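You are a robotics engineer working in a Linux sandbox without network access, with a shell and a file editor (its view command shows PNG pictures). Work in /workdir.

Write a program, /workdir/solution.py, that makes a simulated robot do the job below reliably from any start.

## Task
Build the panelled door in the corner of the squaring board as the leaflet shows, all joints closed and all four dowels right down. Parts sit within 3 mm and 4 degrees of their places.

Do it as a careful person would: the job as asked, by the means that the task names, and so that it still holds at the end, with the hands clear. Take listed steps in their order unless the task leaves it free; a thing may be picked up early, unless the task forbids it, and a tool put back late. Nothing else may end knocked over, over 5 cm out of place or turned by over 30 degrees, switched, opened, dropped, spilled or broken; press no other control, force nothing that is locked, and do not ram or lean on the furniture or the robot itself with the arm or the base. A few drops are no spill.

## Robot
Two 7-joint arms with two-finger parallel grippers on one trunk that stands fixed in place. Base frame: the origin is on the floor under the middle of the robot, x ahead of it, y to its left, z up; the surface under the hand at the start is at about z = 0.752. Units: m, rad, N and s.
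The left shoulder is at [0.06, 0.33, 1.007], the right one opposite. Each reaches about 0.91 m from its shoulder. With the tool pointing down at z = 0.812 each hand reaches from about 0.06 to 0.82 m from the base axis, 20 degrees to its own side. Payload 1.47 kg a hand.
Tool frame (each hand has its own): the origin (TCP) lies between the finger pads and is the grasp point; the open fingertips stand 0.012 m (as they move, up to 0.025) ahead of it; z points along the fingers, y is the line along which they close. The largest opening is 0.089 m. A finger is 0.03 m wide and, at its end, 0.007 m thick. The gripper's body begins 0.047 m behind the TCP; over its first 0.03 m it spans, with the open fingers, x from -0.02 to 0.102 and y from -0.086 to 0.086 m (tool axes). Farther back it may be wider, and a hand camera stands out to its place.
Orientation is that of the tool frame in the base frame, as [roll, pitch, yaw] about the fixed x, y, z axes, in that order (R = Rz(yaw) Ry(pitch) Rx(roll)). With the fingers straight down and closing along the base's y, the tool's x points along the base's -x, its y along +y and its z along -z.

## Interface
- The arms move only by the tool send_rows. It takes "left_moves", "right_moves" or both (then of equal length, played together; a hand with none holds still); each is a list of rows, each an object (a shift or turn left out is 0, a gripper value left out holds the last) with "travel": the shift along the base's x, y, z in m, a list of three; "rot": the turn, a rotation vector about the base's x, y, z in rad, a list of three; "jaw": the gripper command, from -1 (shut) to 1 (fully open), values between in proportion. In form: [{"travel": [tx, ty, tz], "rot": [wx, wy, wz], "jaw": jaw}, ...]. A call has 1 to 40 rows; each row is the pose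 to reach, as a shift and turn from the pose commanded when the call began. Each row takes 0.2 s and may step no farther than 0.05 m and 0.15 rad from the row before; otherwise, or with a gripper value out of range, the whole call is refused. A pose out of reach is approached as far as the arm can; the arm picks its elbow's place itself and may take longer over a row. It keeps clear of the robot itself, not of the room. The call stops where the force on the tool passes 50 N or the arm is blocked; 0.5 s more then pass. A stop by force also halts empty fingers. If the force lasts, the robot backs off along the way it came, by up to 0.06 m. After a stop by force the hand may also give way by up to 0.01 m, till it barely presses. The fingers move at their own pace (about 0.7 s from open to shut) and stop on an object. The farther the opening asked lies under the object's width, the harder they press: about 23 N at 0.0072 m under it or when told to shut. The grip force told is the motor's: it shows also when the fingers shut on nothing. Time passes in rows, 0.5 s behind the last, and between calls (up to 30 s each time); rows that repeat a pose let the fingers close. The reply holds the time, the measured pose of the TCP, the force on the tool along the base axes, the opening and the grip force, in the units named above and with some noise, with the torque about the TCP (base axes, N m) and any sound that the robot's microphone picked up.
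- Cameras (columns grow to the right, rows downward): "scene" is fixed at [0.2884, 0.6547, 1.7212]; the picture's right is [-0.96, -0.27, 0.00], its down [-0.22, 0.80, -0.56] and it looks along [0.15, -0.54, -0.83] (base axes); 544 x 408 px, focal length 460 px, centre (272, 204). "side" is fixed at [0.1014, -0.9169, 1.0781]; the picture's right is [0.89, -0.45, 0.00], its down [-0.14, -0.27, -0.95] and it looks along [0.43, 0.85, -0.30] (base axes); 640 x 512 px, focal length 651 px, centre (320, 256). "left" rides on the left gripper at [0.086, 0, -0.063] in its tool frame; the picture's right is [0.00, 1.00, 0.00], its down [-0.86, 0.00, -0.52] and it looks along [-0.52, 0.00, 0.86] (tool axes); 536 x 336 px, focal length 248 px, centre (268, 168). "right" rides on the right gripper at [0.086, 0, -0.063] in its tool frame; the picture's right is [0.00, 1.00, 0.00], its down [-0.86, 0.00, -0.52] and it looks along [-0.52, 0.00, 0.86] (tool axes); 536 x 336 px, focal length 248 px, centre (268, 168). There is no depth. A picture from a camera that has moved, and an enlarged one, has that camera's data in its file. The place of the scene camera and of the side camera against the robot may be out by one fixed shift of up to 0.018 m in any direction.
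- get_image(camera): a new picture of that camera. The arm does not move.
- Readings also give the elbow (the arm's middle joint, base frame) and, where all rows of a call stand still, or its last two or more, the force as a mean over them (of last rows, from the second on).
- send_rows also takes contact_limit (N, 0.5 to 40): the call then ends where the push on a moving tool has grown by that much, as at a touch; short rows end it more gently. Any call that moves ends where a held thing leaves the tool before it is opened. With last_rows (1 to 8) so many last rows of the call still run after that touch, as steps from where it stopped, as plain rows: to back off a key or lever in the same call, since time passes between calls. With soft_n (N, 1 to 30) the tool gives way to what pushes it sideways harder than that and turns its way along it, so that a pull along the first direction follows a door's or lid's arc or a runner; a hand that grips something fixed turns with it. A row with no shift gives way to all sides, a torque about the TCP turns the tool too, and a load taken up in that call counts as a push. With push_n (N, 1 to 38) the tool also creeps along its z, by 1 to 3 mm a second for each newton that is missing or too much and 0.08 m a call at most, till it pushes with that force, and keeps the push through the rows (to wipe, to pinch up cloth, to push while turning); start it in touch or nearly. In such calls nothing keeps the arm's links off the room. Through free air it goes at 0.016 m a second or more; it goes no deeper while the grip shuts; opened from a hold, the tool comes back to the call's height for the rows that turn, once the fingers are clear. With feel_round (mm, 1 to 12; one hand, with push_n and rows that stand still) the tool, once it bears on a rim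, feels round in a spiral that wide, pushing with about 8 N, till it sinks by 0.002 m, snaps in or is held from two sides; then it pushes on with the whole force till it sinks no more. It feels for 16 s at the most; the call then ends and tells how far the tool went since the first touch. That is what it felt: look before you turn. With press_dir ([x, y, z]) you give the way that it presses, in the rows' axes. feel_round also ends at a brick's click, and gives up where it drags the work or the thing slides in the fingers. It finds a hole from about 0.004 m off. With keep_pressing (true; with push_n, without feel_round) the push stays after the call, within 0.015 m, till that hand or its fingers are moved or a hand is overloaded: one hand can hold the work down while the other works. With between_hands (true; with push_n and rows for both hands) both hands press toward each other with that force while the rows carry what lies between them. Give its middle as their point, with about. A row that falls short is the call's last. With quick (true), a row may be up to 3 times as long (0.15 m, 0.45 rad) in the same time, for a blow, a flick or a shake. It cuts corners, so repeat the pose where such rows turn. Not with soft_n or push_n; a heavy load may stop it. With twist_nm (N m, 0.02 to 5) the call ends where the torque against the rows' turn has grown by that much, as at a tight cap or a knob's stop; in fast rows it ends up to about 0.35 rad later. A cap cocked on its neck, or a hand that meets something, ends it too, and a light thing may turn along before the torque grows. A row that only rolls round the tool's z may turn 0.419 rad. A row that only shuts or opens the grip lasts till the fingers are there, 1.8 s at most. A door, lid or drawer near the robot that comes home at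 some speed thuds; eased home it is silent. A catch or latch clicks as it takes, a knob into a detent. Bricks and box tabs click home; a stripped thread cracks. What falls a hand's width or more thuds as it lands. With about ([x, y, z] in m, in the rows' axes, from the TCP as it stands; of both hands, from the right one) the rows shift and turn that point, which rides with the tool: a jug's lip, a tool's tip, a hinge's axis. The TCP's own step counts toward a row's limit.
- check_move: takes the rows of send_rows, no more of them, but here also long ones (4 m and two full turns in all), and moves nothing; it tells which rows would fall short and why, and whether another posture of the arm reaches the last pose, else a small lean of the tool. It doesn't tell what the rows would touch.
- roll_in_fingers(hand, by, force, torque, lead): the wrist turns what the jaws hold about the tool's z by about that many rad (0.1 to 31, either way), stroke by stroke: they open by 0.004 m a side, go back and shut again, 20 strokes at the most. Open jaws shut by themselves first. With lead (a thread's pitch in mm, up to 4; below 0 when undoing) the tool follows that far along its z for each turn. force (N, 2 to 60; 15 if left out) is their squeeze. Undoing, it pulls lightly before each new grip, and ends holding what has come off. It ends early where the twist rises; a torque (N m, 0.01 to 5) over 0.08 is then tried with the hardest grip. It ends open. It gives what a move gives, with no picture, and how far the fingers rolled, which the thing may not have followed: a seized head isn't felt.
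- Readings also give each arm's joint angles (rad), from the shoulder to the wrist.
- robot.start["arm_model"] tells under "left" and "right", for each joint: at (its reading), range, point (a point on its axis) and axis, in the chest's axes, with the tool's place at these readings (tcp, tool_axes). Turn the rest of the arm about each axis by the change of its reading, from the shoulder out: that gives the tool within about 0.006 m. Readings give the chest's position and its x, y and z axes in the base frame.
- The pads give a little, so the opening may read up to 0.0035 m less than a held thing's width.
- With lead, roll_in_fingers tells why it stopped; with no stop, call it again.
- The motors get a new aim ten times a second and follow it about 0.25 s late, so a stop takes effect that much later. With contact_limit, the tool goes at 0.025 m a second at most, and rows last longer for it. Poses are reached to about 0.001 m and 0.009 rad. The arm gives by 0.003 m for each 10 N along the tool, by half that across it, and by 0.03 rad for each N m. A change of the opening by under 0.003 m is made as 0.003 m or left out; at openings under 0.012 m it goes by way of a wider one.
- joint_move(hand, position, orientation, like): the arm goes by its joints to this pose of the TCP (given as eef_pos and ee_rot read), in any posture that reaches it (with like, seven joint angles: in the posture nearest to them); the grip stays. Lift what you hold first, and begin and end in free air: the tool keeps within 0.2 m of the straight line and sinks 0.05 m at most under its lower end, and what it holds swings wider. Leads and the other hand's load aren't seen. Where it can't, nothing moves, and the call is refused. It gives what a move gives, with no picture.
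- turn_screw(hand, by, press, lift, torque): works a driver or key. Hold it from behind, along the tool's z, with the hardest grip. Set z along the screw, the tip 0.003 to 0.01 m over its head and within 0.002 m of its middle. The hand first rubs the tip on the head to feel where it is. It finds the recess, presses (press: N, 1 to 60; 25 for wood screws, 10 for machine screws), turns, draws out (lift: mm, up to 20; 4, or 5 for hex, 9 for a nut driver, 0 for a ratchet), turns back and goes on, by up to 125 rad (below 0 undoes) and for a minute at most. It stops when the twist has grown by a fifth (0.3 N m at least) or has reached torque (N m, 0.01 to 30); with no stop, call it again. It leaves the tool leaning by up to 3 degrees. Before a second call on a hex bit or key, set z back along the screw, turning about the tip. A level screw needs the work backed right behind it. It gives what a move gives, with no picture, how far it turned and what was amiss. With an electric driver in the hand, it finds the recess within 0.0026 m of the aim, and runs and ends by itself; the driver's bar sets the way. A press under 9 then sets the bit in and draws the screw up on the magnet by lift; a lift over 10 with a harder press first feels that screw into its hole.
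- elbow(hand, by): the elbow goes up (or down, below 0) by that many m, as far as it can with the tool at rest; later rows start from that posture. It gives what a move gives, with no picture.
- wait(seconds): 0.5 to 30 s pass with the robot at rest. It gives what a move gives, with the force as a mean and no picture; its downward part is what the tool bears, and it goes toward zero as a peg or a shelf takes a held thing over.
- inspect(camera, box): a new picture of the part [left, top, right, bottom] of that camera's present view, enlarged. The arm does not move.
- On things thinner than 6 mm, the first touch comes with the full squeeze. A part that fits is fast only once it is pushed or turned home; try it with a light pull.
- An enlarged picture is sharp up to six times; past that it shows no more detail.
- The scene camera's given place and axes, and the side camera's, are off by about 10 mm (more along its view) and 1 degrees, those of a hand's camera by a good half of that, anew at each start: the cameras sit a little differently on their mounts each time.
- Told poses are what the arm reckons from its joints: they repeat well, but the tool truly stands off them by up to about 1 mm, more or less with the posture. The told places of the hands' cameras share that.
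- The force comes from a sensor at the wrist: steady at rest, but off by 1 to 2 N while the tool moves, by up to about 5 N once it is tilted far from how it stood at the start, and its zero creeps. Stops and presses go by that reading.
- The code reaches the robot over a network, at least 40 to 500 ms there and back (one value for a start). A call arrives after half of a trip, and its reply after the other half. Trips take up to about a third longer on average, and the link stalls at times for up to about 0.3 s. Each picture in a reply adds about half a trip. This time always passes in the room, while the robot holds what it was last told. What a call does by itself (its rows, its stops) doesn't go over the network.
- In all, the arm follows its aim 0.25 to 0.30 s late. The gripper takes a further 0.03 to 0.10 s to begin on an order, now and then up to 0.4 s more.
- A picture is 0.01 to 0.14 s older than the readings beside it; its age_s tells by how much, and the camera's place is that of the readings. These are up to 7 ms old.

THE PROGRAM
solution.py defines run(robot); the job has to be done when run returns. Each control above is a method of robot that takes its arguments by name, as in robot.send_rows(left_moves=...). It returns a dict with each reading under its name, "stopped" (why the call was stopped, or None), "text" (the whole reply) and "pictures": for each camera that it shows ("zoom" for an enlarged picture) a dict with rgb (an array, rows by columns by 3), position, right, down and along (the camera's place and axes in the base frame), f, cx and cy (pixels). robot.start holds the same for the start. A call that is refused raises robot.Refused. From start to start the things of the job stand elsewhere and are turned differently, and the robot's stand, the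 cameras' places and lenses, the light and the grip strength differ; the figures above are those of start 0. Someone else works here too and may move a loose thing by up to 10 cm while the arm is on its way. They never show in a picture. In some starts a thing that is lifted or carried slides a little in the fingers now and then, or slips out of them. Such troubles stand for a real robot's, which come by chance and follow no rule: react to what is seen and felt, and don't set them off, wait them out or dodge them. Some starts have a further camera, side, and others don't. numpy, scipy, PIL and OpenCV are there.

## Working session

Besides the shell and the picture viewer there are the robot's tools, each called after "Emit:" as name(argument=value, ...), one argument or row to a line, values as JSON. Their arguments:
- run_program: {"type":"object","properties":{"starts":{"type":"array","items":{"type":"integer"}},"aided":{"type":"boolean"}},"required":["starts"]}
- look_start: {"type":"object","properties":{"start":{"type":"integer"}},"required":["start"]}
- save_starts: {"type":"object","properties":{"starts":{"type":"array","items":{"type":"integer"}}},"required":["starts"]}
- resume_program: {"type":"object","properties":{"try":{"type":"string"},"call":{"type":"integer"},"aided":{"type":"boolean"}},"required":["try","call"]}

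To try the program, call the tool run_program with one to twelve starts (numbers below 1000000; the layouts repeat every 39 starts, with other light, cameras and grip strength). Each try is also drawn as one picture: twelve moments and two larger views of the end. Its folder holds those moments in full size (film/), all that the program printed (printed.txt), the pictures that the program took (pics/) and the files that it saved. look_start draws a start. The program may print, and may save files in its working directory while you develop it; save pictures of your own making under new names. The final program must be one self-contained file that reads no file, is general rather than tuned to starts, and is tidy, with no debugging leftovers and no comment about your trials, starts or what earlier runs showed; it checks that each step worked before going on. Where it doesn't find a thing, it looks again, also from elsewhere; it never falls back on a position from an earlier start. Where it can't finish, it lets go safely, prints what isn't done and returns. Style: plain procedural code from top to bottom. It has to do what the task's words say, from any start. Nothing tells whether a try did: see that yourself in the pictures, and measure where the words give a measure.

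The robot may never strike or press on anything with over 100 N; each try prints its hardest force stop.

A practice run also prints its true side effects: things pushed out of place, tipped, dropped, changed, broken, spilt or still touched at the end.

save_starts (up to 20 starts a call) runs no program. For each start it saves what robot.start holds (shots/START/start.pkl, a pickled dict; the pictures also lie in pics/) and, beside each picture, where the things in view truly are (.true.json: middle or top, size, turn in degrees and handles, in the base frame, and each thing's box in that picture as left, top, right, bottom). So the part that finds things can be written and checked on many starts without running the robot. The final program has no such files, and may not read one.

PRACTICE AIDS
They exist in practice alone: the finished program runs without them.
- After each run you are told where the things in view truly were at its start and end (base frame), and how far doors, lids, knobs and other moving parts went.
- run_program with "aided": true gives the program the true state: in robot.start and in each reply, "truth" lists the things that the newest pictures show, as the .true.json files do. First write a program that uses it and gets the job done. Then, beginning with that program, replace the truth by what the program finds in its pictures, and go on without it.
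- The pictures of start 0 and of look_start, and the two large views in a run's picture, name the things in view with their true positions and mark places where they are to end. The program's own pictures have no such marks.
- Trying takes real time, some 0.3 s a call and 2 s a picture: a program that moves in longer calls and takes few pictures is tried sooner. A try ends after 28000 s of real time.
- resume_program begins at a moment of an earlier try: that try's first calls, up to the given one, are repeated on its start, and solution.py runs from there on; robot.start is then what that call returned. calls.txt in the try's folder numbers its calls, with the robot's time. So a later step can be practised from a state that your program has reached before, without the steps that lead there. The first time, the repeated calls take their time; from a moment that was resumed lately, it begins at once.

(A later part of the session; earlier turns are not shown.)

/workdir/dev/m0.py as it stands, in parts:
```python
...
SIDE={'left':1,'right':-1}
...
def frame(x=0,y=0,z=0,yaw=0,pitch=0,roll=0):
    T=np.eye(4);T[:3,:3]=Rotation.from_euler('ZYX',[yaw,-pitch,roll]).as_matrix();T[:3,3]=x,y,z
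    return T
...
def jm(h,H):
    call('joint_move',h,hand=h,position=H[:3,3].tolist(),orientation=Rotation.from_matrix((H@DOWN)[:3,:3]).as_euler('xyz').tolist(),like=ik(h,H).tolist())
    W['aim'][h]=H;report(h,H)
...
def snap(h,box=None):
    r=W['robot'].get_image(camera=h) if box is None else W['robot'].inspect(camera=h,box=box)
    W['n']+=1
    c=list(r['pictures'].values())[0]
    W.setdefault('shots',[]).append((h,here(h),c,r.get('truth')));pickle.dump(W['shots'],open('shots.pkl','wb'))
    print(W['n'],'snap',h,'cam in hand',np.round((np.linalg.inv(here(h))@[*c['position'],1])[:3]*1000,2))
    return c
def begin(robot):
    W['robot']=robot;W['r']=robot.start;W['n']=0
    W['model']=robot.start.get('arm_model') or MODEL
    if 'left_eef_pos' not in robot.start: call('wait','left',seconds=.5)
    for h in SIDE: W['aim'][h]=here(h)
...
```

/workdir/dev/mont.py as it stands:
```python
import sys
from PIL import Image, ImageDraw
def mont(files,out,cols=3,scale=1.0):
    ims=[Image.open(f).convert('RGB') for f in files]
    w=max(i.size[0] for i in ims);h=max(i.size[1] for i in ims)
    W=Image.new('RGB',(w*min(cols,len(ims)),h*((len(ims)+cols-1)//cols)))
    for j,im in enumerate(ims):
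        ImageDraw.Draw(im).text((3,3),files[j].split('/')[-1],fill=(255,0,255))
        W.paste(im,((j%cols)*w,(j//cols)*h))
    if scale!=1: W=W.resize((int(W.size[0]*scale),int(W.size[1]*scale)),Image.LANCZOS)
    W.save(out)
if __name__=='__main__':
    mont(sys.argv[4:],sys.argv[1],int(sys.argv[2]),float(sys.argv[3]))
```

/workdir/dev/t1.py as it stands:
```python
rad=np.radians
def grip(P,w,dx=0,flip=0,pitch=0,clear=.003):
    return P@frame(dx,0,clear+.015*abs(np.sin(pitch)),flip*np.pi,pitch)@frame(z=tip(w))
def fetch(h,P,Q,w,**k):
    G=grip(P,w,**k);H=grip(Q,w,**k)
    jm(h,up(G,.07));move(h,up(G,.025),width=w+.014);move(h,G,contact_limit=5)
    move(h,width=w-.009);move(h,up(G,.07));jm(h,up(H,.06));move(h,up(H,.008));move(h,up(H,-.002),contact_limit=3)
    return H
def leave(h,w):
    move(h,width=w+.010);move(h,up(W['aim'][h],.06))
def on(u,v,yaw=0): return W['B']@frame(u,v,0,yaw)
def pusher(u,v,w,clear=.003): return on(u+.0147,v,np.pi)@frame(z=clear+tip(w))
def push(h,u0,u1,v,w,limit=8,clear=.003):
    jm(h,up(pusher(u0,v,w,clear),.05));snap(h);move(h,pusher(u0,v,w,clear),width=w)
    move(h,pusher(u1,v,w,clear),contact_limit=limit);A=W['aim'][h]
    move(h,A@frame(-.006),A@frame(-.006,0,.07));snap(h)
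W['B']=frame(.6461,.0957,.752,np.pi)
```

```bash
cd /workdir; head -46 runs/011_start0/printed.txt | cut -c1-170 | grep -v snap | sed -n '8,60p'; python3 dev/mont.py pics/m0.png 3 1 $(ls runs/011_start0/pics/*left.png | tail -n 20 | sed -n '1,12p;15p;18,19p')
```

```text
8 send_ l uvz [231.6 145.1  35.4] err [ 0.4 -0.1  0.3] [-0.001 -0.002 -0.002]  F [-0.3, 0.8, -1.3] w 0.04 21.6 t 298.0 real 3.1
9 send_ l uvz [231.4 145.6  27.3] err [ 0.6 -0.6  2.2] [-0.001 -0.002 -0.002] stopped in row 1 F [-0.5, 0.4, -0.2] w 0.04 20.8 t 299.4 real 3.3
11 send_ l uvz [231.8 144.8  27.3] err [ 0.2  0.2 -0. ] [-0.001 -0.002 -0.002]  F [0.0, 0.7, -0.2] w 0.0496 0.1 t 300.6 real 2.1
12 send_ l uvz [232.3 144.3  87. ] err [-0.3  0.7 -0.3] [-0.001 -0.002 -0.002]  F [-0.3, 0.2, -0.4] w 0.0496 0.1 t 301.6 real 1.4
13 joint l uvz [276.9 145.   72. ] err [-0.2 -0.   0.3] [-0.001  0.002  0.   ]  F [-0.1, 0.2, 0.0] w 0.0496 0.0 t 304.1 real 3.3
15 send_ l uvz [275.9 145.6  22.2] err [ 0.8 -0.6  0.5] [-0.001  0.001  0.002]  F [0.1, 0.9, -0.2] w 0.0696 0.0 t 305.4 real 1.8
16 send_ l uvz [216.4 145.5  21.5] err [-11.7  -0.5  -0.2] [0.006 0.007 0.002] stopped in row 3 F [-1.7, 0.3, 0.1] w 0.0699 0.6 t 308.9 real 9.5
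17 send_ l uvz [222.6 144.4  92.3] err [-0.2  0.6  0.6] [-0.002 -0.005 -0.   ]  F [-0.6, 0.5, -0.7] w 0.0696 0.0 t 310.4 real 3.3
19 joint l uvz [ -11.7 -253.3  120.6] err [-0.2  1.  -0.5] [-0.004  0.     0.   ]  F [-0.6, 0.6, -0.7] w 0.0696 0.0 t 312.3 real 2.6
21 send_ l uvz [ -12.3 -251.9   76.6] err [ 0.4 -0.4  0.5] [ 0.001 -0.003 -0.002]  F [-0.3, 0.8, -0.1] w 0.0235 0.1 t 313.5 real 1.6
22 send_ l uvz [ -12.1 -252.    50.9] err [ 0.2 -0.3 -0.2] [ 0.    -0.    -0.002]  F [-0.3, 0.6, 0.0] w 0.0235 0.1 t 315.1 real 2.5
23 send_ l uvz [ -12.  -252.    51.1] err [ 0.1 -0.3  0. ] [ 0.    -0.    -0.002]  F [-0.3, 0.6, 0.0] w 0.0099 23.2 t 316.2 real 1.7
24 send_ l uvz [ -12.  -252.   110.4] err [ 0.1 -0.3 -0.7] [ 0.     0.002 -0.002]  F [-0.3, 1.0, -0.7] w 0.0099 22.4 t 317.5 real 2.4
26 joint l uvz [177.6  20.1 106.6] err [-0.6 -0.1 -0.5] [ 0.002 -0.    -0.002]  F [0.4, 0.9, -0.8] w 0.0099 22.8 t 319.2 real 3.4
27 send_ l uvz [176.4  20.7  82.4] err [ 0.6 -0.7  0.3] [0.002 0.    0.   ]  F [-0.1, 1.2, -0.5] w 0.0099 23.2 t 320.1 real 1.5
29 send_ l uvz [176.8  19.8  67.7] err [ 0.2  0.2 -0.4] [0.002 0.    0.   ]  F [-0.5, 1.0, -0.5] w 0.0099 22.8 t 321.4 real 2.5
30 send_ l uvz [176.8  19.7  67.7] err [ 0.2  0.3 -0.4] [0.002 0.    0.   ]  F [-0.6, 0.8, -0.3] w 0.0235 0.0 t 322.5 real 1.8
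32 send_ l uvz [176.8  19.7  67.7] err [ 0.2  0.3 -0.4] [0.002 0.    0.   ]  F [-0.6, 0.9, -0.4] w 0.0099 23.1 t 323.7 real 1.6
33 send_ l uvz [176.7  19.5  87. ] err [ 0.3  0.5 -0.1] [0.002 0.    0.   ]  F [-0.2, 0.6, -0.7] w 0.0099 23.0 t 325.1 real 2.5
35 send_ l uvz [176.7  20.   67.7] err [ 0.3 -0.  13.6] [0. 0. 0.] stopped in row 2 F [0.3, 0.5, -0.2] w 0.0099 22.4 t 327.0 real 3.5
37 send_ l uvz [174.6  21.3  67.3] err [ 2.4 -1.3 -0.4] [-0.002 -0.005 -0.   ]  F [-1.8, 1.9, 9.4] w 0.0099 23.1 t 329.1 real 4.8
39 send_ l uvz [175.   21.2  67.3] err [-0.4  0.1  0. ] [-0.    -0.002 -0.   ]  F [-0.3, 0.9, -0.7] w 0.0241 0.1 t 331.0 real 2.8
40 send_ l uvz [176.7  20.1 122. ] err [-2.1  1.2 -5.3] [0.003 0.005 0.   ]  F [0.0, 0.6, -0.4] w 0.0241 0.0 t 332.0 real 2.0
42 joint l uvz [ -11.  -294.6  121.4] err [-0.1 -1.7  0.3] [ 0.002 -0.    -0.002]  F [-0.1, 0.9, -0.7] w 0.0241 0.1 t 334.6 real 3.8
44 send_ l uvz [ -10.9 -295.7   76.1] err [-0.2 -0.6  0. ] [0.002 0.    0.   ]  F [-0.3, 0.3, -0.4] w 0.0241 0.0 t 336.6 real 3.1
45 send_ l uvz [ -10.6 -296.1   50.3] err [-0.5 -0.2 -0.8] [ 0.002  0.002 -0.   ]  F [-0.1, 0.5, -0.1] w 0.0241 0.1 t 338.3 real 3.0
46 send_ l uvz [ -11.5 -296.3   50.6] err [ 0.4  0.  -0.5] [ 0.002  0.002 -0.   ]  F [-0.2, 0.8, -0.2] w 0.0099 22.8 t 339.3 real 2.4
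```

View /workdir/pics/m0.png

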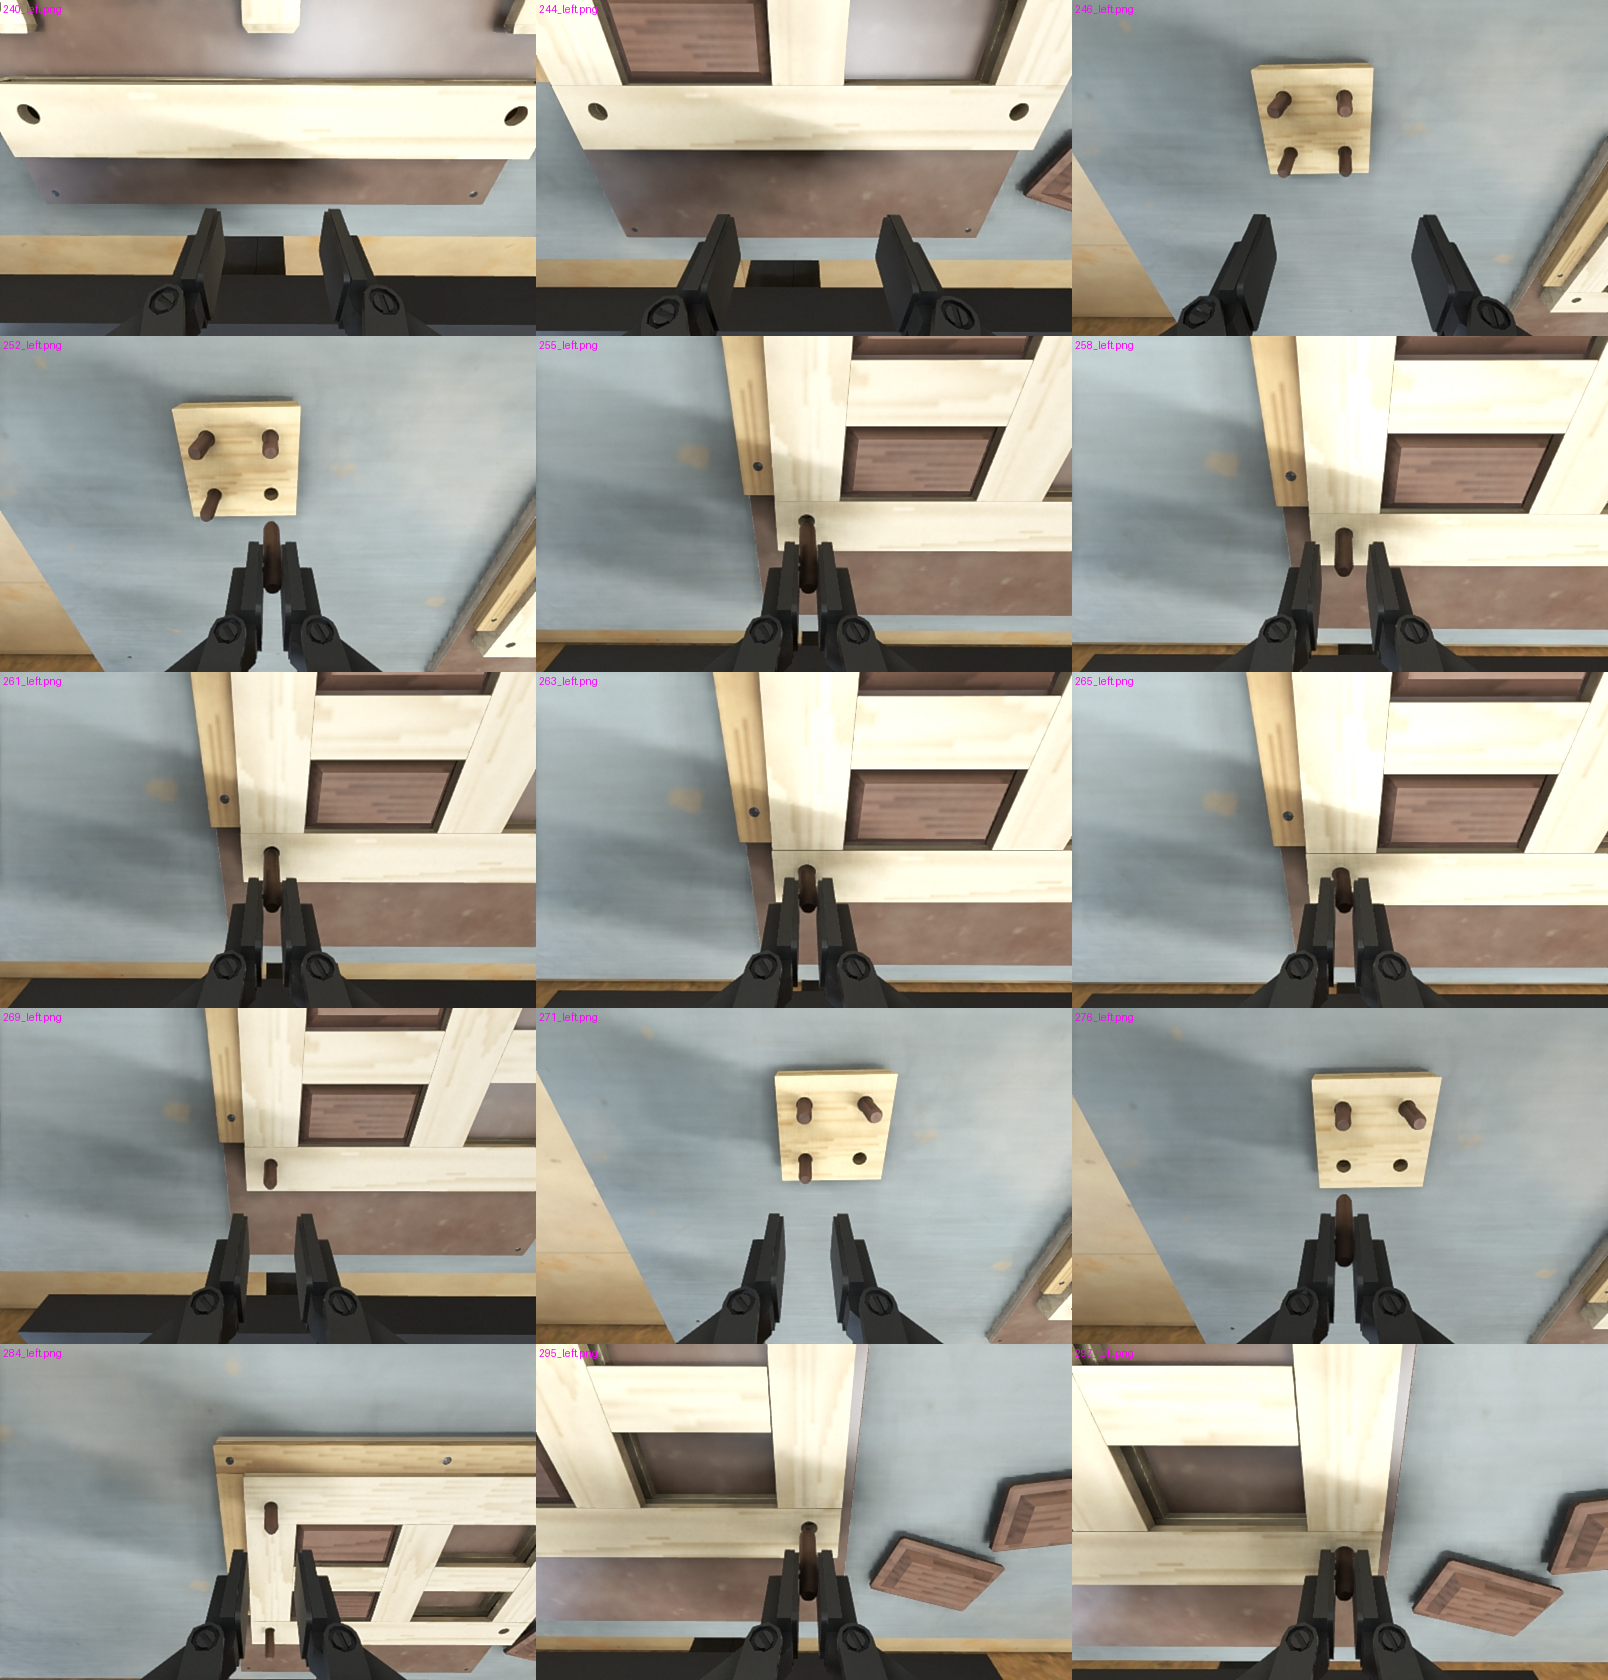

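```bash
cd /workdir; cat dev/m0.py dev/t1.py > solution.py; cat >> solution.py <<'E'
def view(target,dist,yaw,pitch=0):
    H=frame(yaw=yaw,pitch=pitch)
    H[:3,3]=np.array(target)-H[:3,:3]@(np.array([.086,0,.063])+dist*np.array([-.517,0,-.856]))
    return H
def run(robot):
    begin(robot)
    jm('right',frame(.33,-.52,1.0))
    for h in('left','right'):
        s=SIDE[h]
        for H in(view((.50,s*.40,.76),.39,0,.45),view((.72,s*.36,.76),.39,0,.54),view((.66,0,.76),.41,0,.54),
                 view((.55,-.06,.76),.30,np.pi/2),view((.52,-.06,.76),.26,0),view((.55,-.06,.76),.30,-np.pi/2)):
            try: jm(h,H)
            except robot.Refused as e: print('REFUSED',e);continue
            snap(h)
        try: jm(h,frame(.33,s*.52,1.0))
        except robot.Refused as e:
            print('REFUSED',e);jm(h,frame(.5,s*.2,1.0));jm(h,frame(.33,s*.52,1.0))
E
```

```text
(no output)
```

Emit:
run_program(
  starts=[1,2,3,4,5,6,7,8,9,10,11,13],
  aided=true,
)

```text
start 1: the program ran to its end; ended at 49 s after 27 calls; force stops 0; side effects: none; picture: runs/012_start1/film.png
truly, at the start (base frame, m): door stile middle [0.671, 0.164, 0.75], turned -178.0 degrees; end rail middle [0.422, 0.062, 0.75], turned -178.0 degrees; short muntin middle [0.421, -0.179, 0.75], turned -96.0 degrees; raised panel middle [0.561, -0.297, 0.75], turned -96.0 degrees; raised panel middle [0.462, -0.295, 0.75], turned -87.0 degrees; door stile middle [0.605, 0.244, 0.75], turned 3.0 degrees; end rail middle [0.643, 0.506, 0.75], turned 113.0 degrees; short muntin middle [0.743, -0.417, 0.75], turned 107.0 degrees; raised panel middle [0.641, -0.519, 0.75], turned 82.0 degrees; raised panel middle [0.529, -0.529, 0.75], turned 61.0 degrees; lock rail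 middle [0.719, -0.259, 0.75], turned 115.0 degrees; walnut dowel middle [0.591, 0.385, 0.771], turned -87.0 degrees; walnut dowel middle [0.635, 0.388, 0.771], turned -87.0 degrees; walnut dowel middle [0.594, 0.342, 0.771], turned -87.0 degrees; walnut dowel middle [0.638, 0.344, 0.771], turned -87.0 degrees; peg holder middle [0.615, 0.365, 0.752], turned -87.0 degrees
truly, at the end (base frame, m): door stile middle [0.671, 0.164, 0.75], turned -178.0 degrees; end rail middle [0.422, 0.062, 0.75], turned -178.0 degrees; short muntin middle [0.421, -0.179, 0.75], turned -96.0 degrees; raised panel middle [0.561, -0.297, 0.75], turned -96.0 degrees; raised panel middle [0.462, -0.295, 0.75], turned -87.0 degrees; door stile middle [0.605, 0.244, 0.75], turned 3.0 degrees; end rail middle [0.643, 0.506, 0.75], turned 113.0 degrees; short muntin middle [0.743, -0.417, 0.75], turned 107.0 degrees; raised panel middle [0.641, -0.519, 0.75], turned 82.0 degrees; raised panel middle [0.529, -0.529, 0.75], turned 61.0 degrees; lock rail middle [0.719, -0.259, 0.75], turned 115.0 degrees; walnut dowel middle [0.591, 0.385, 0.771], turned -87.0 degrees; walnut dowel middle [0.635, 0.388, 0.771], turned -87.0 degrees; walnut dowel middle [0.594, 0.342, 0.771], turned -87.0 degrees; walnut dowel middle [0.638, 0.344, 0.771], turned -87.0 degrees; peg holder middle [0.615, 0.365, 0.752], turned -87.0 degrees
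1 joint r uvz [316.3 616.  248.4] err [-0.2 -0.3  0.4] [ 0.002 -0.002 -0.004]  F [0.1, 0.0, -0.4] w 0.0889 0.1 t 3.3 real 3.4
2 joint l uvz [ 159.9 -304.   301.7] err [-0.1 -0.3 -0.5] [-0.001  0.002  0.003]  F [0.3, -0.2, -0.2] w 0.0889 0.1 t 6.8 real 3.6
3 snap left cam in hand [ 8.724e+01 -1.000e-02  6.403e+01]
4 joint l uvz [ -33.5 -264.1  300. ] err [-0.3 -0.2  0.2] [0.001 0.003 0.001]  F [0.4, -0.5, -0.1] w 0.0889 0.1 t 9.9 real 2.9
5 snap left cam in hand [86.94  0.5  63.92]
6 joint l uvz [ 25.9  95.1 320.1] err [0.2 0.6 0.3] [-0.     0.003 -0.002]  F [0.5, -0.1, -0.2] w 0.0889 0.0 t 13.4 real 3.4
7 snap left cam in hand [87.02  0.36 63.87]
8 joint l uvz [ 96.2  86.6 202.3] err [-0.1  0.   0.5] [-0.004 -0.004  0.   ]  F [0.2, -0.5, -0.3] w 0.0889 0.1 t 17.3 real 3.2
9 snap left cam in hand [86.14 -0.65 64.04]
10 joint l uvz [ 77.1 156.3 167.8] err [ 0.6 -0.6  0.2] [0.001 0.002 0.002]  F [0.8, -0.4, 0.1] w 0.0889 0.1 t 20.7 real 3.1
11 snap left cam in hand [86.27  0.27 64.67]
12 joint l uvz [ 96.2 225.1 202.2] err [-0.1 -0.3  0.4] [ 0.     0.001 -0.   ]  F [0.2, -0.2, -0.3] w 0.0889 0.0 t 24.0 real 3.1
13 snap left cam in hand [85.7   0.78 64.  ]
14 joint l uvz [ 316.5 -424.4  247.8] err [-0.4  0.1 -0.2] [-0.004 -0.     0.002]  F [0.1, -0.3, 0.0] w 0.0889 0.1 t 27.5 real 3.1
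15 joint r uvz [159.9 495.5 302.1] err [-0.1  0.2 -0.1] [ 0.001  0.001 -0.001]  F [-0.2, -0.1, 0.1] w 0.0889 0.0 t 29.3 real 2.5
16 snap right cam in hand [85.75 -0.1  63.69]
17 joint r uvz [-33.8 454.8 299.5] err [-0.   0.9 -0.3] [-0.001  0.003 -0.003]  F [-0.3, 0.1, 0.3] w 0.0889 0.1 t 31.6 real 2.2
18 snap right cam in hand [85.77 -0.62 63.92]
19 joint r uvz [ 26.2  95.6 319.6] err [-0.1  0.1 -0.2] [-0.001  0.003  0.002]  F [-0.2, 0.0, 0.0] w 0.0889 0.0 t 34.2 real 2.6
20 snap right cam in hand [ 8.550e+01 -2.000e-02  6.385e+01]
21 joint r uvz [ 96.2  86.4 201.8] err [-0.1  0.2  0. ] [ 0.002 -0.004  0.   ]  F [-0.1, -0.1, 0.0] w 0.0889 0.0 t 37.9 real 3.5
22 snap right cam in hand [86.03  0.86 63.23]
23 joint r uvz [ 77.7 156.  167.4] err [-0.  -0.3 -0.2] [0.002 0.    0.   ]  F [-0.1, 0.0, -0.1] w 0.0889 0.1 t 41.2 real 3.2
24 snap right cam in hand [85.4  0.6 63.6]
25 joint r uvz [ 95.9 225.  202.3] err [ 0.2 -0.2  0.5] [-0.002 -0.002 -0.002]  F [0.1, 0.2, 0.0] w 0.0889 0.0 t 44.5 real 3.0
26 snap right cam in hand [86.03 -1.01 62.93]
27 joint r uvz [316.4 615.3 248.1] err [-0.3  0.4  0.1] [-0.002 -0.003 -0.   ]  F [0.3, -0.1, 0.1] w 0.0889 0.0 t 49.1 real 4.4

start 2: the program ran to its end; ended at 43 s after 27 calls; force stops 0; side effects: none; picture: runs/012_start2/film.png
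truly, at the start (base frame, m): door stile middle [0.55, 0.22, 0.75], turned 0.0 degrees; end rail middle [0.79, 0.335, 0.75], turned 133.0 degrees; short muntin middle [0.601, -0.257, 0.75], turned -93.0 degrees; raised panel middle [0.523, -0.238, 0.75], turned -100.0 degrees; raised panel middle [0.394, -0.334, 0.75], turned 83.0 degrees; door stile middle [0.54, 0.293, 0.75], turned -6.0 degrees; end rail middle [0.462, 0.407, 0.75], turned 81.0 degrees; short muntin middle [0.588, -0.381, 0.75], turned -92.0 degrees; raised panel middle [0.525, -0.385, 0.75], turned -91.0 degrees; raised panel middle [0.486, -0.506, 0.75], turned 84.0 degrees; lock rail middle [0.683, -0.457, 0.75], turned 168.0 degrees; walnut dowel middle [0.63, 0.426, 0.771], turned -89.0 degrees; walnut dowel middle [0.674, 0.427, 0.771], turned -89.0 degrees; walnut dowel middle [0.631, 0.382, 0.771], turned -89.0 degrees; walnut dowel middle [0.675, 0.383, 0.771], turned -89.0 degrees; peg holder middle [0.653, 0.405, 0.752], turned -89.0 degrees
truly, at the end (base frame, m): door stile middle [0.55, 0.22, 0.75], turned 0.0 degrees; end rail middle [0.79, 0.335, 0.75], turned 133.0 degrees; short muntin middle [0.601, -0.257, 0.75], turned -93.0 degrees; raised panel middle [0.523, -0.238, 0.75], turned -100.0 degrees; raised panel middle [0.394, -0.334, 0.75], turned 83.0 degrees; door stile middle [0.54, 0.293, 0.75], turned -6.0 degrees; end rail middle [0.462, 0.407, 0.75], turned 81.0 degrees; short muntin middle [0.588, -0.381, 0.75], turned -92.0 degrees; raised panel middle [0.525, -0.385, 0.75], turned -91.0 degrees; raised panel middle [0.486, -0.506, 0.75], turned 84.0 degrees; lock rail middle [0.683, -0.457, 0.75], turned 168.0 degrees; walnut dowel middle [0.63, 0.426,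 0.771], turned -89.0 degrees; walnut dowel middle [0.674, 0.427, 0.771], turned -89.0 degrees; walnut dowel middle [0.631, 0.382, 0.771], turned -89.0 degrees; walnut dowel middle [0.675, 0.383, 0.771], turned -89.0 degrees; peg holder middle [0.653, 0.405, 0.752], turned -89.0 degrees
1 joint r uvz [316.5 616.2 247.8] err [-0.4 -0.5 -0.2] [ 0.002 -0.    -0.004]  F [-0.1, 0.0, 0.3] w 0.0887 0.1 t 2.9 real 3.0
2 joint l uvz [ 159.7 -304.5  302.2] err [0.1 0.2 0. ] [-0.001 -0.004  0.   ]  F [0.0, -0.5, -0.6] w 0.0887 0.2 t 6.3 real 4.0
3 snap left cam in hand [86.78  0.45 63.58]
4 joint l uvz [ -33.2 -265.2  300.5] err [-0.6  0.9  0.7] [-0.001 -0.001  0.001]  F [0.1, -0.5, -0.7] w 0.0887 0.0 t 9.0 real 2.8
5 snap left cam in hand [86.94  0.62 63.73]
6 joint l uvz [ 26.   95.1 319.8] err [0.1 0.6 0. ] [0.    0.001 0.   ]  F [0.0, -0.3, -0.7] w 0.0887 0.1 t 11.9 real 3.2
7 snap left cam in hand [86.88  0.53 63.63]
8 joint l uvz [ 95.4  86.4 201.8] err [0.7 0.2 0. ] [-0.004 -0.001 -0.002]  F [0.1, -0.2, 0.3] w 0.0887 0.1 t 14.4 real 2.6
9 snap left cam in hand [8.654e+01 2.000e-02 6.425e+01]
10 joint l uvz [ 77.8 155.2 167.3] err [-0.1  0.5 -0.3] [0.004 0.004 0.003]  F [0.0, -0.1, 0.1] w 0.0887 0.0 t 17.1 real 2.8
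11 snap left cam in hand [86.45  0.37 64.05]
12 joint l uvz [ 95.2 224.6 202.3] err [0.9 0.2 0.5] [ 0.     0.004 -0.002]  F [0.3, 0.1, 0.4] w 0.0887 0.0 t 19.8 real 2.8
13 snap left cam in hand [85.7   0.46 63.5 ]
14 joint l uvz [ 315.6 -423.9  248.7] err [ 0.5 -0.4  0.7] [-0.002  0.002 -0.002]  F [0.2, 0.0, 0.2] w 0.0887 0.0 t 23.4 real 3.6
15 joint r uvz [160.3 495.5 302.2] err [-0.5  0.2  0. ] [-0.005  0.007 -0.002]  F [0.0, -0.5, -0.4] w 0.0887 0.0 t 24.8 real 2.1
16 snap right cam in hand [85.86 -0.46 63.86]
17 joint r uvz [-34.3 455.5 299.6] err [ 0.5  0.2 -0.2] [-0.003  0.002  0.   ]  F [0.1, -0.1, -0.6] w 0.0887 0.1 t 26.7 real 2.0
18 snap right cam in hand [85.85 -0.41 64.06]
19 joint r uvz [ 25.7  96.8 319.6] err [ 0.4 -1.1 -0.2] [-0.001 -0.001 -0.003]  F [-0.1, -0.4, -0.4] w 0.0887 0.1 t 29.6 real 3.0
20 snap right cam in hand [85.75 -0.12 63.51]
21 joint r uvz [ 95.1  86.4 202.7] err [1.  0.2 0.9] [ 0.004  0.002 -0.002]  F [0.0, -0.2, -0.3] w 0.0887 0.1 t 33.4 real 3.8
22 snap right cam in hand [85.95  0.85 62.96]
23 joint r uvz [ 77.7 155.9 167.9] err [-0.  -0.2  0.3] [ 0.001  0.002 -0.   ]  F [0.1, 0.0, -0.5] w 0.0887 0.1 t 36.1 real 2.7
24 snap right cam in hand [85.67 -0.16 63.77]
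25 joint r uvz [ 96.7 225.  201.4] err [-0.6 -0.2 -0.4] [ 0.    -0.004  0.002]  F [0.1, 0.0, -0.1] w 0.0887 0.0 t 38.8 real 2.8
26 snap right cam in hand [86.4  -0.53 63.7 ]
27 joint r uvz [315.8 615.7 247.9] err [ 0.3  0.  -0.1] [0.002 0.    0.   ]  F [0.0, 0.1, -0.2] w 0.0887 0.1 t 42.8 real 4.0

start 3: the program ran to its end; ended at 37 s after 27 calls; force stops 0; side effects: none; picture: runs/012_start3/film.png
truly, at the start (base frame, m): door stile middle [0.598, 0.122, 0.75], turned -2.0 degrees; end rail middle [0.487, 0.367, 0.75], turned 33.0 degrees; short muntin middle [0.656, -0.327, 0.75], turned -86.0 degrees; raised panel middle [0.565, -0.34, 0.75], turned -90.0 degrees; raised panel middle [0.478, -0.332, 0.75], turned 105.0 degrees; door stile middle [0.6, 0.192, 0.75], turned 0.0 degrees; end rail middle [0.657, 0.398, 0.75], turned 89.0 degrees; short muntin middle [0.691, -0.55, 0.75], turned 73.0 degrees; raised panel middle [0.597, -0.445, 0.75], turned -173.0 degrees; raised panel middle [0.461, -0.488, 0.75], turned -82.0 degrees; lock rail middle [0.737, -0.381, 0.75], turned -162.0 degrees; walnut dowel middle [0.748, 0.32, 0.771], turned -96.0 degrees; walnut dowel middle [0.792, 0.316, 0.771], turned -96.0 degrees; walnut dowel middle [0.743, 0.276, 0.771], turned -96.0 degrees; walnut dowel middle [0.787, 0.272, 0.771], turned -96.0 degrees
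truly, at the end (base frame, m): door stile middle [0.598, 0.122, 0.75], turned -2.0 degrees; end rail middle [0.487, 0.367, 0.75], turned 33.0 degrees; short muntin middle [0.656, -0.327, 0.75], turned -86.0 degrees; raised panel middle [0.565, -0.34, 0.75], turned -90.0 degrees; raised panel middle [0.478, -0.332, 0.75], turned 105.0 degrees; door stile middle [0.6, 0.192, 0.75], turned 0.0 degrees; end rail middle [0.657, 0.398, 0.75], turned 89.0 degrees; short muntin middle [0.691, -0.55, 0.75], turned 73.0 degrees; raised panel middle [0.597, -0.445, 0.75], turned -173.0 degrees; raised panel middle [0.461, -0.488, 0.75], turned -82.0 degrees; lock rail middle [0.737, -0.381, 0.75], turned -162.0 degrees; walnut dowel middle [0.748, 0.32, 0.771], turned -96.0 degrees; walnut dowel middle [0.792, 0.316, 0.771], turned -96.0 degrees; walnut dowel middle [0.743, 0.276, 0.771], turned -96.0 degrees; walnut dowel middle [0.787, 0.272, 0.771], turned -96.0 degrees
1 joint r uvz [316.2 616.2 248.3] err [-0.1 -0.5  0.3] [ 0.006 -0.003  0.   ]  F [0.2, 0.2, 0.0] w 0.0889 0.1 t 3.1 real 3.9
2 joint l uvz [ 159.8 -303.7  301.8] err [-0.  -0.6 -0.4] [-0.001 -0.    -0.001]  F [0.4, -0.6, -1.3] w 0.0889 0.0 t 6.9 real 4.6
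3 snap left cam in hand [86.75 -0.2  63.71]
4 joint l uvz [ -34.  -263.7  299. ] err [ 0.2 -0.6 -0.8] [-0.001  0.002  0.001]  F [0.3, -1.0, -1.7] w 0.0889 0.0 t 8.5 real 2.0
5 snap left cam in hand [86.66 -0.19 64.04]
6 joint l uvz [ 25.9  95.7 320. ] err [0.2 0.  0.2] [0.003 0.001 0.002]  F [0.4, -0.6, -1.4] w 0.0889 0.1 t 10.4 real 2.3
7 snap left cam in hand [86.45 -0.97 63.89]
8 joint l uvz [ 95.5  86.7 201.7] err [ 0.6 -0.1 -0.1] [ 0.004  0.001 -0.002]  F [0.1, -0.2, -0.2] w 0.0889 0.0 t 12.8 real 2.4
9 snap left cam in hand [86.06  0.09 63.66]
10 joint l uvz [ 78.  155.6 167.3] err [-0.3  0.1 -0.3] [0.002 0.004 0.002]  F [0.1, -0.6, -0.3] w 0.0889 0.0 t 15.3 real 3.6
11 snap left cam in hand [ 8.615e+01 -7.000e-02  6.375e+01]
12 joint l uvz [ 95.8 224.8 201.5] err [ 0.3  0.  -0.3] [-0.002 -0.     0.002]  F [-0.2, -0.4, 0.0] w 0.0889 0.0 t 17.8 real 3.1
13 snap left cam in hand [86.53  0.17 63.73]
14 joint l uvz [ 317.1 -424.3  247.9] err [-1.   0.  -0.1] [-0.004  0.     0.   ]  F [0.0, -0.7, 0.2] w 0.0889 0.0 t 20.5 real 2.9
15 joint r uvz [159.5 495.6 302. ] err [ 0.3  0.1 -0.2] [-0.004  0.005  0.003]  F [-0.6, 0.3, 0.6] w 0.0889 0.0 t 21.8 real 1.6
16 snap right cam in hand [86.4   0.86 63.38]
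17 joint r uvz [-34.6 455.8 299.4] err [ 0.8 -0.1 -0.4] [-0.001  0.001 -0.002]  F [-0.4, -0.3, -0.3] w 0.0889 0.0 t 23.5 real 2.1
18 snap right cam in hand [86.57  0.35 63.7 ]
19 joint r uvz [ 25.8  95.9 319.5] err [ 0.3 -0.2 -0.3] [-0.003 -0.001 -0.002]  F [-0.2, -0.5, -0.1] w 0.0889 0.1 t 25.4 real 2.2
20 snap right cam in hand [86.15  0.97 63.39]
21 joint r uvz [ 96.2  86.5 201.6] err [-0.1  0.1 -0.2] [ 0.002 -0.001  0.   ]  F [0.3, -0.1, 0.0] w 0.0889 0.0 t 28.2 real 2.7
22 snap right cam in hand [8.683e+01 4.000e-02 6.323e+01]
23 joint r uvz [ 77.9 155.5 167.1] err [-0.2  0.2 -0.5] [-0.001  0.001 -0.002]  F [0.1, 0.0, -0.1] w 0.0889 0.0 t 30.7 real 2.3
24 snap right cam in hand [86.44  0.54 63.59]
25 joint r uvz [ 96.  224.5 202.3] err [0.1 0.3 0.5] [-0.    -0.004 -0.   ]  F [0.4, 0.1, -0.1] w 0.0889 0.1 t 33.2 real 2.8
26 snap right cam in hand [85.8  -0.16 63.  ]
27 joint r uvz [316.4 615.8 247.7] err [-0.3 -0.1 -0.3] [ 0.004 -0.002  0.   ]  F [0.3, -0.1, 0.1] w 0.0889 0.1 t 37.0 real 4.0

start 4: the program ran to its end; ended at 40 s after 27 calls; force stops 0; side effects: none; picture: runs/012_start4/film.png
truly, at the start (base frame, m): door stile middle [0.533, 0.218, 0.75], turned 5.0 degrees; end rail middle [0.504, 0.393, 0.75], turned -85.0 degrees; short muntin middle [0.703, -0.231, 0.75], turned -78.0 degrees; raised panel middle [0.525, -0.241, 0.75], turned -102.0 degrees; raised panel middle [0.414, -0.216, 0.75], turned -132.0 degrees; door stile middle [0.587, 0.302, 0.75], turned 0.0 degrees; end rail middle [0.637, 0.515, 0.75], turned -87.0 degrees; short muntin middle [0.637, -0.402, 0.75], turned -59.0 degrees; raised panel middle [0.524, -0.385, 0.75], turned -102.0 degrees; raised panel middle [0.418, -0.337, 0.75], turned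 -89.0 degrees; lock rail middle [0.789, -0.366, 0.75], turned 163.0 degrees; walnut dowel middle [0.732, 0.446, 0.771], turned -111.0 degrees; walnut dowel middle [0.773, 0.43, 0.771], turned -111.0 degrees; walnut dowel middle [0.716, 0.405, 0.771], turned -111.0 degrees; walnut dowel middle [0.757, 0.389, 0.771], turned -111.0 degrees; peg holder middle [0.745, 0.418, 0.752], turned -111.0 degrees
truly, at the end (base frame, m): door stile middle [0.533, 0.218, 0.75], turned 5.0 degrees; end rail middle [0.504, 0.393, 0.75], turned -85.0 degrees; short muntin middle [0.703, -0.231, 0.75], turned -78.0 degrees; raised panel middle [0.525, -0.241, 0.75], turned -102.0 degrees; raised panel middle [0.414, -0.216, 0.75], turned -132.0 degrees; door stile middle [0.587, 0.302, 0.75], turned 0.0 degrees; end rail middle [0.637, 0.515, 0.75], turned -87.0 degrees; short muntin middle [0.637, -0.402, 0.75], turned -59.0 degrees; raised panel middle [0.524, -0.385, 0.75], turned -102.0 degrees; raised panel middle [0.418, -0.337, 0.75], turned -89.0 degrees; lock rail middle [0.789, -0.366, 0.75], turned 163.0 degrees; walnut dowel middle [0.732, 0.446, 0.771], turned -111.0 degrees; walnut dowel middle [0.773, 0.43, 0.771], turned -111.0 degrees; walnut dowel middle [0.716, 0.405, 0.771], turned -111.0 degrees; walnut dowel middle [0.757, 0.389, 0.771], turned -111.0 degrees
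1 joint r uvz [316.2 616.  248.2] err [-0.1 -0.3  0.2] [-0.002  0.002 -0.003]  F [-0.1, 0.4, -0.4] w 0.0889 0.0 t 3.0 real 3.6
2 joint l uvz [ 159.2 -304.1  302.2] err [ 0.6 -0.2  0. ] [0.001 0.002 0.002]  F [0.1, -0.8, -0.1] w 0.0889 0.0 t 6.4 real 4.2
3 snap left cam in hand [86.49 -0.66 63.84]
4 joint l uvz [ -33.  -264.5  299.6] err [-0.8  0.2 -0.2] [0.002 0.003 0.003]  F [0.2, -0.7, 0.0] w 0.0889 0.0 t 8.9 real 2.5
5 snap left cam in hand [86.53 -0.22 63.82]
6 joint l uvz [ 25.9  94.6 319.6] err [ 0.2  1.1 -0.2] [-0.     0.001 -0.004]  F [0.0, -0.6, -0.1] w 0.0889 0.0 t 11.7 real 3.0
7 snap left cam in hand [86.57 -0.16 63.7 ]
8 joint l uvz [ 95.7  85.8 201.7] err [ 0.4  0.8 -0.1] [ 0.002 -0.002  0.005]  F [0.1, -0.1, 0.0] w 0.0889 0.0 t 14.3 real 2.6
9 snap left cam in hand [8.593e+01 5.000e-02 6.363e+01]
10 joint l uvz [ 77.7 154.8 167.8] err [-0.   0.9  0.2] [-0.001  0.002  0.002]  F [-0.2, 0.0, -0.1] w 0.0889 0.0 t 17.1 real 3.7
11 snap left cam in hand [86.27 -0.61 63.87]
12 joint l uvz [ 95.7 223.8 201.7] err [ 0.4  1.  -0.1] [ 0.  0. -0.]  F [0.3, 0.3, 0.0] w 0.0889 0.1 t 19.8 real 3.2
13 snap left cam in hand [86.4   0.19 64.  ]
14 joint l uvz [ 316.5 -424.9  247.7] err [-0.4  0.6 -0.3] [ 0.001 -0.    -0.002]  F [0.2, 0.0, -0.1] w 0.0889 0.1 t 22.6 real 3.1
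15 joint r uvz [159.7 495.  302.4] err [0.1 0.7 0.2] [-0.005  0.007 -0.   ]  F [0.4, 0.2, 0.0] w 0.0889 0.2 t 23.9 real 2.0
16 snap right cam in hand [8.564e+01 4.000e-02 6.363e+01]
17 joint r uvz [-34.2 454.9 298.9] err [ 0.4  0.8 -0.9] [ 0.001  0.008 -0.002]  F [-0.3, 0.5, -0.2] w 0.0889 0.0 t 25.5 real 2.0
18 snap right cam in hand [85.99  0.42 63.68]
19 joint r uvz [ 26.2  95.1 319.2] err [-0.1  0.6 -0.6] [ 0.001  0.002 -0.001]  F [-0.7, 0.1, -0.4] w 0.0889 0.1 t 27.5 real 2.3
20 snap right cam in hand [86.07  0.98 63.46]
21 joint r uvz [ 95.9  86.7 201.8] err [ 0.2 -0.1  0. ] [ 0.     0.001 -0.002]  F [0.0, 0.2, 0.4] w 0.0889 0.1 t 30.5 real 2.7
22 snap right cam in hand [86.6   0.09 63.2 ]
23 joint r uvz [ 77.6 155.6 167.6] err [0.1 0.1 0. ] [ 0.002  0.002 -0.   ]  F [-0.1, 0.1, 0.0] w 0.0889 0.1 t 33.1 real 2.4
24 snap right cam in hand [85.97  0.5  63.37]
25 joint r uvz [ 96.  225.2 201.6] err [ 0.1 -0.4 -0.2] [ 0.002  0.    -0.003]  F [-0.3, 0.4, 0.0] w 0.0889 0.0 t 35.7 real 2.7
26 snap right cam in hand [ 8.547e+01 -5.000e-02  6.317e+01]
27 joint r uvz [316.4 616.1 247.9] err [-0.3 -0.4 -0.1] [ 0.004 -0.    -0.005]  F [-0.3, 0.2, 0.0] w 0.0889 0.0 t 39.6 real 4.0

start 5: the program ran to its end; ended at 44 s after 27 calls; force stops 0; side effects: none; picture: runs/012_start5/film.png
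truly, at the start (base frame, m): door stile middle [0.481, 0.175, 0.75], turned 0.0 degrees; end rail middle [0.449, 0.325, 0.75], turned -101.0 degrees; short muntin middle [0.575, -0.555, 0.75], turned -171.0 degrees; raised panel middle [0.518, -0.297, 0.75], turned 123.0 degrees; raised panel middle [0.375, -0.272, 0.75], turned -93.0 degrees; door stile middle [0.526, 0.25, 0.75], turned 1.0 degrees; end rail middle [0.439, 0.491, 0.75], turned -78.0 degrees; short muntin middle [0.603, -0.415, 0.75], turned -86.0 degrees; raised panel middle [0.458, -0.43, 0.75], turned -85.0 degrees; raised panel middle [0.351, -0.406, 0.75], turned -92.0 degrees; lock rail middle [0.694, -0.293, 0.75], turned 112.0 degrees; walnut dowel middle [0.622, 0.361, 0.771], turned -77.0 degrees; walnut dowel middle [0.665, 0.371, 0.771], turned -77.0 degrees; walnut dowel middle [0.633, 0.318, 0.771], turned -77.0 degrees; walnut dowel middle [0.676, 0.328, 0.771], turned -77.0 degrees; peg holder middle [0.649, 0.344, 0.752], turned -77.0 degrees
truly, at the end (base frame, m): door stile middle [0.481, 0.175, 0.75], turned 0.0 degrees; end rail middle [0.449, 0.325, 0.75], turned -101.0 degrees; short muntin middle [0.575, -0.555, 0.75], turned -171.0 degrees; raised panel middle [0.518, -0.297, 0.75], turned 123.0 degrees; raised panel middle [0.375, -0.272, 0.75], turned -93.0 degrees; door stile middle [0.526, 0.25, 0.75], turned 1.0 degrees; end rail middle [0.439, 0.491, 0.75], turned -78.0 degrees; short muntin middle [0.603, -0.415, 0.75], turned -86.0 degrees; raised panel middle [0.458, -0.43, 0.75], turned -85.0 degrees; raised panel middle [0.351, -0.406, 0.75], turned -92.0 degrees; lock rail middle [0.694, -0.293, 0.75], turned 112.0 degrees; walnut dowel middle [0.622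, 0.361, 0.771], turned -77.0 degrees; walnut dowel middle [0.665, 0.371, 0.771], turned -77.0 degrees; walnut dowel middle [0.633, 0.318, 0.771], turned -77.0 degrees; walnut dowel middle [0.676, 0.328, 0.771], turned -77.0 degrees; peg holder middle [0.649, 0.344, 0.752], turned -77.0 degrees
1 joint r uvz [316.5 616.1 248.1] err [-0.4 -0.4  0.1] [ 0.004 -0.004  0.   ]  F [0.1, 0.1, -0.1] w 0.0889 0.0 t 3.2 real 3.5
2 joint l uvz [ 159.6 -304.3  302.2] err [0.2 0.  0. ] [-0.001 -0.001  0.003]  F [0.2, 0.1, 0.2] w 0.0889 0.0 t 6.8 real 4.0
3 snap left cam in hand [87.17 -0.2  63.45]
4 joint l uvz [ -34.1 -264.5  301. ] err [0.3 0.2 1.2] [-0.001  0.001  0.004]  F [0.1, 0.2, 0.2] w 0.0889 0.0 t 9.3 real 2.8
5 snap left cam in hand [ 8.722e+01 -1.000e-02  6.342e+01]
6 joint l uvz [ 26.3  95.8 319.5] err [-0.2 -0.1 -0.3] [-0.003  0.001  0.001]  F [-0.1, 0.0, -0.2] w 0.0889 0.1 t 12.3 real 2.7
7 snap left cam in hand [86.95  0.25 63.36]
8 joint l uvz [ 95.6  86.8 202.1] err [ 0.5 -0.2  0.3] [-0.005 -0.002  0.003]  F [0.2, -0.4, 0.3] w 0.0889 0.1 t 15.0 real 2.7
9 snap left cam in hand [86.58 -0.48 63.93]
10 joint l uvz [ 77.5 155.4 167.5] err [ 0.2  0.3 -0.1] [ 0.004 -0.002  0.001]  F [-0.2, -0.1, 0.0] w 0.0889 0.1 t 17.8 real 3.1
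11 snap left cam in hand [86.83  0.34 63.93]
12 joint l uvz [ 96.1 224.4 201.3] err [ 0.   0.4 -0.5] [ 0.    -0.004  0.002]  F [-0.1, -0.5, 0.8] w 0.0889 0.1 t 20.6 real 3.0
13 snap left cam in hand [86.1   0.38 64.4 ]
14 joint l uvz [ 315.7 -424.   248.2] err [ 0.4 -0.3  0.2] [-0.     0.    -0.003]  F [-0.2, -0.3, 0.4] w 0.0889 0.0 t 24.2 real 3.9
15 joint r uvz [159.3 495.4 302.3] err [0.5 0.3 0.1] [-0.005  0.003 -0.004]  F [0.6, -0.4, 0.0] w 0.0889 0.1 t 25.6 real 2.0
16 snap right cam in hand [ 8.540e+01 -6.000e-02  6.364e+01]
17 joint r uvz [-33.2 456.2 300. ] err [-0.6 -0.5  0.2] [-0.     0.001 -0.004]  F [0.4, -0.1, -0.3] w 0.0889 0.0 t 28.3 real 2.6
18 snap right cam in hand [86.07  0.44 63.65]
19 joint r uvz [ 26.7  96.3 319.4] err [-0.6 -0.6 -0.4] [ 0.003 -0.001 -0.   ]  F [0.4, 0.3, -0.1] w 0.0889 0.1 t 30.6 real 2.5
20 snap right cam in hand [85.91  0.21 63.76]
21 joint r uvz [ 96.2  86.4 201.7] err [-0.1  0.2 -0.1] [ 0.    -0.002  0.   ]  F [0.0, 0.1, -0.1] w 0.0889 0.0 t 34.6 real 3.8
22 snap right cam in hand [86.4   0.68 63.3 ]
23 joint r uvz [ 77.8 155.2 167.4] err [-0.1  0.5 -0.2] [-0.003  0.002 -0.002]  F [0.0, 0.1, 0.0] w 0.0889 0.0 t 37.4 real 2.7
24 snap right cam in hand [85.77  0.41 63.17]
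25 joint r uvz [ 96.3 224.8 201.9] err [-0.2  0.   0.1] [-0.    -0.003 -0.   ]  F [-0.1, 0.2, -0.1] w 0.0889 0.1 t 40.2 real 2.7
26 snap right cam in hand [86.1  -0.32 63.4 ]
27 joint r uvz [316.1 616.  247.8] err [ 0.  -0.3 -0.2] [-0.001 -0.004 -0.   ]  F [-0.1, 0.1, 0.0] w 0.0889 0.1 t 44.2 real 4.1

start 6: the program ran to its end; ended at 48 s after 27 calls; force stops 0; side effects: none; picture: runs/012_start6/film.png
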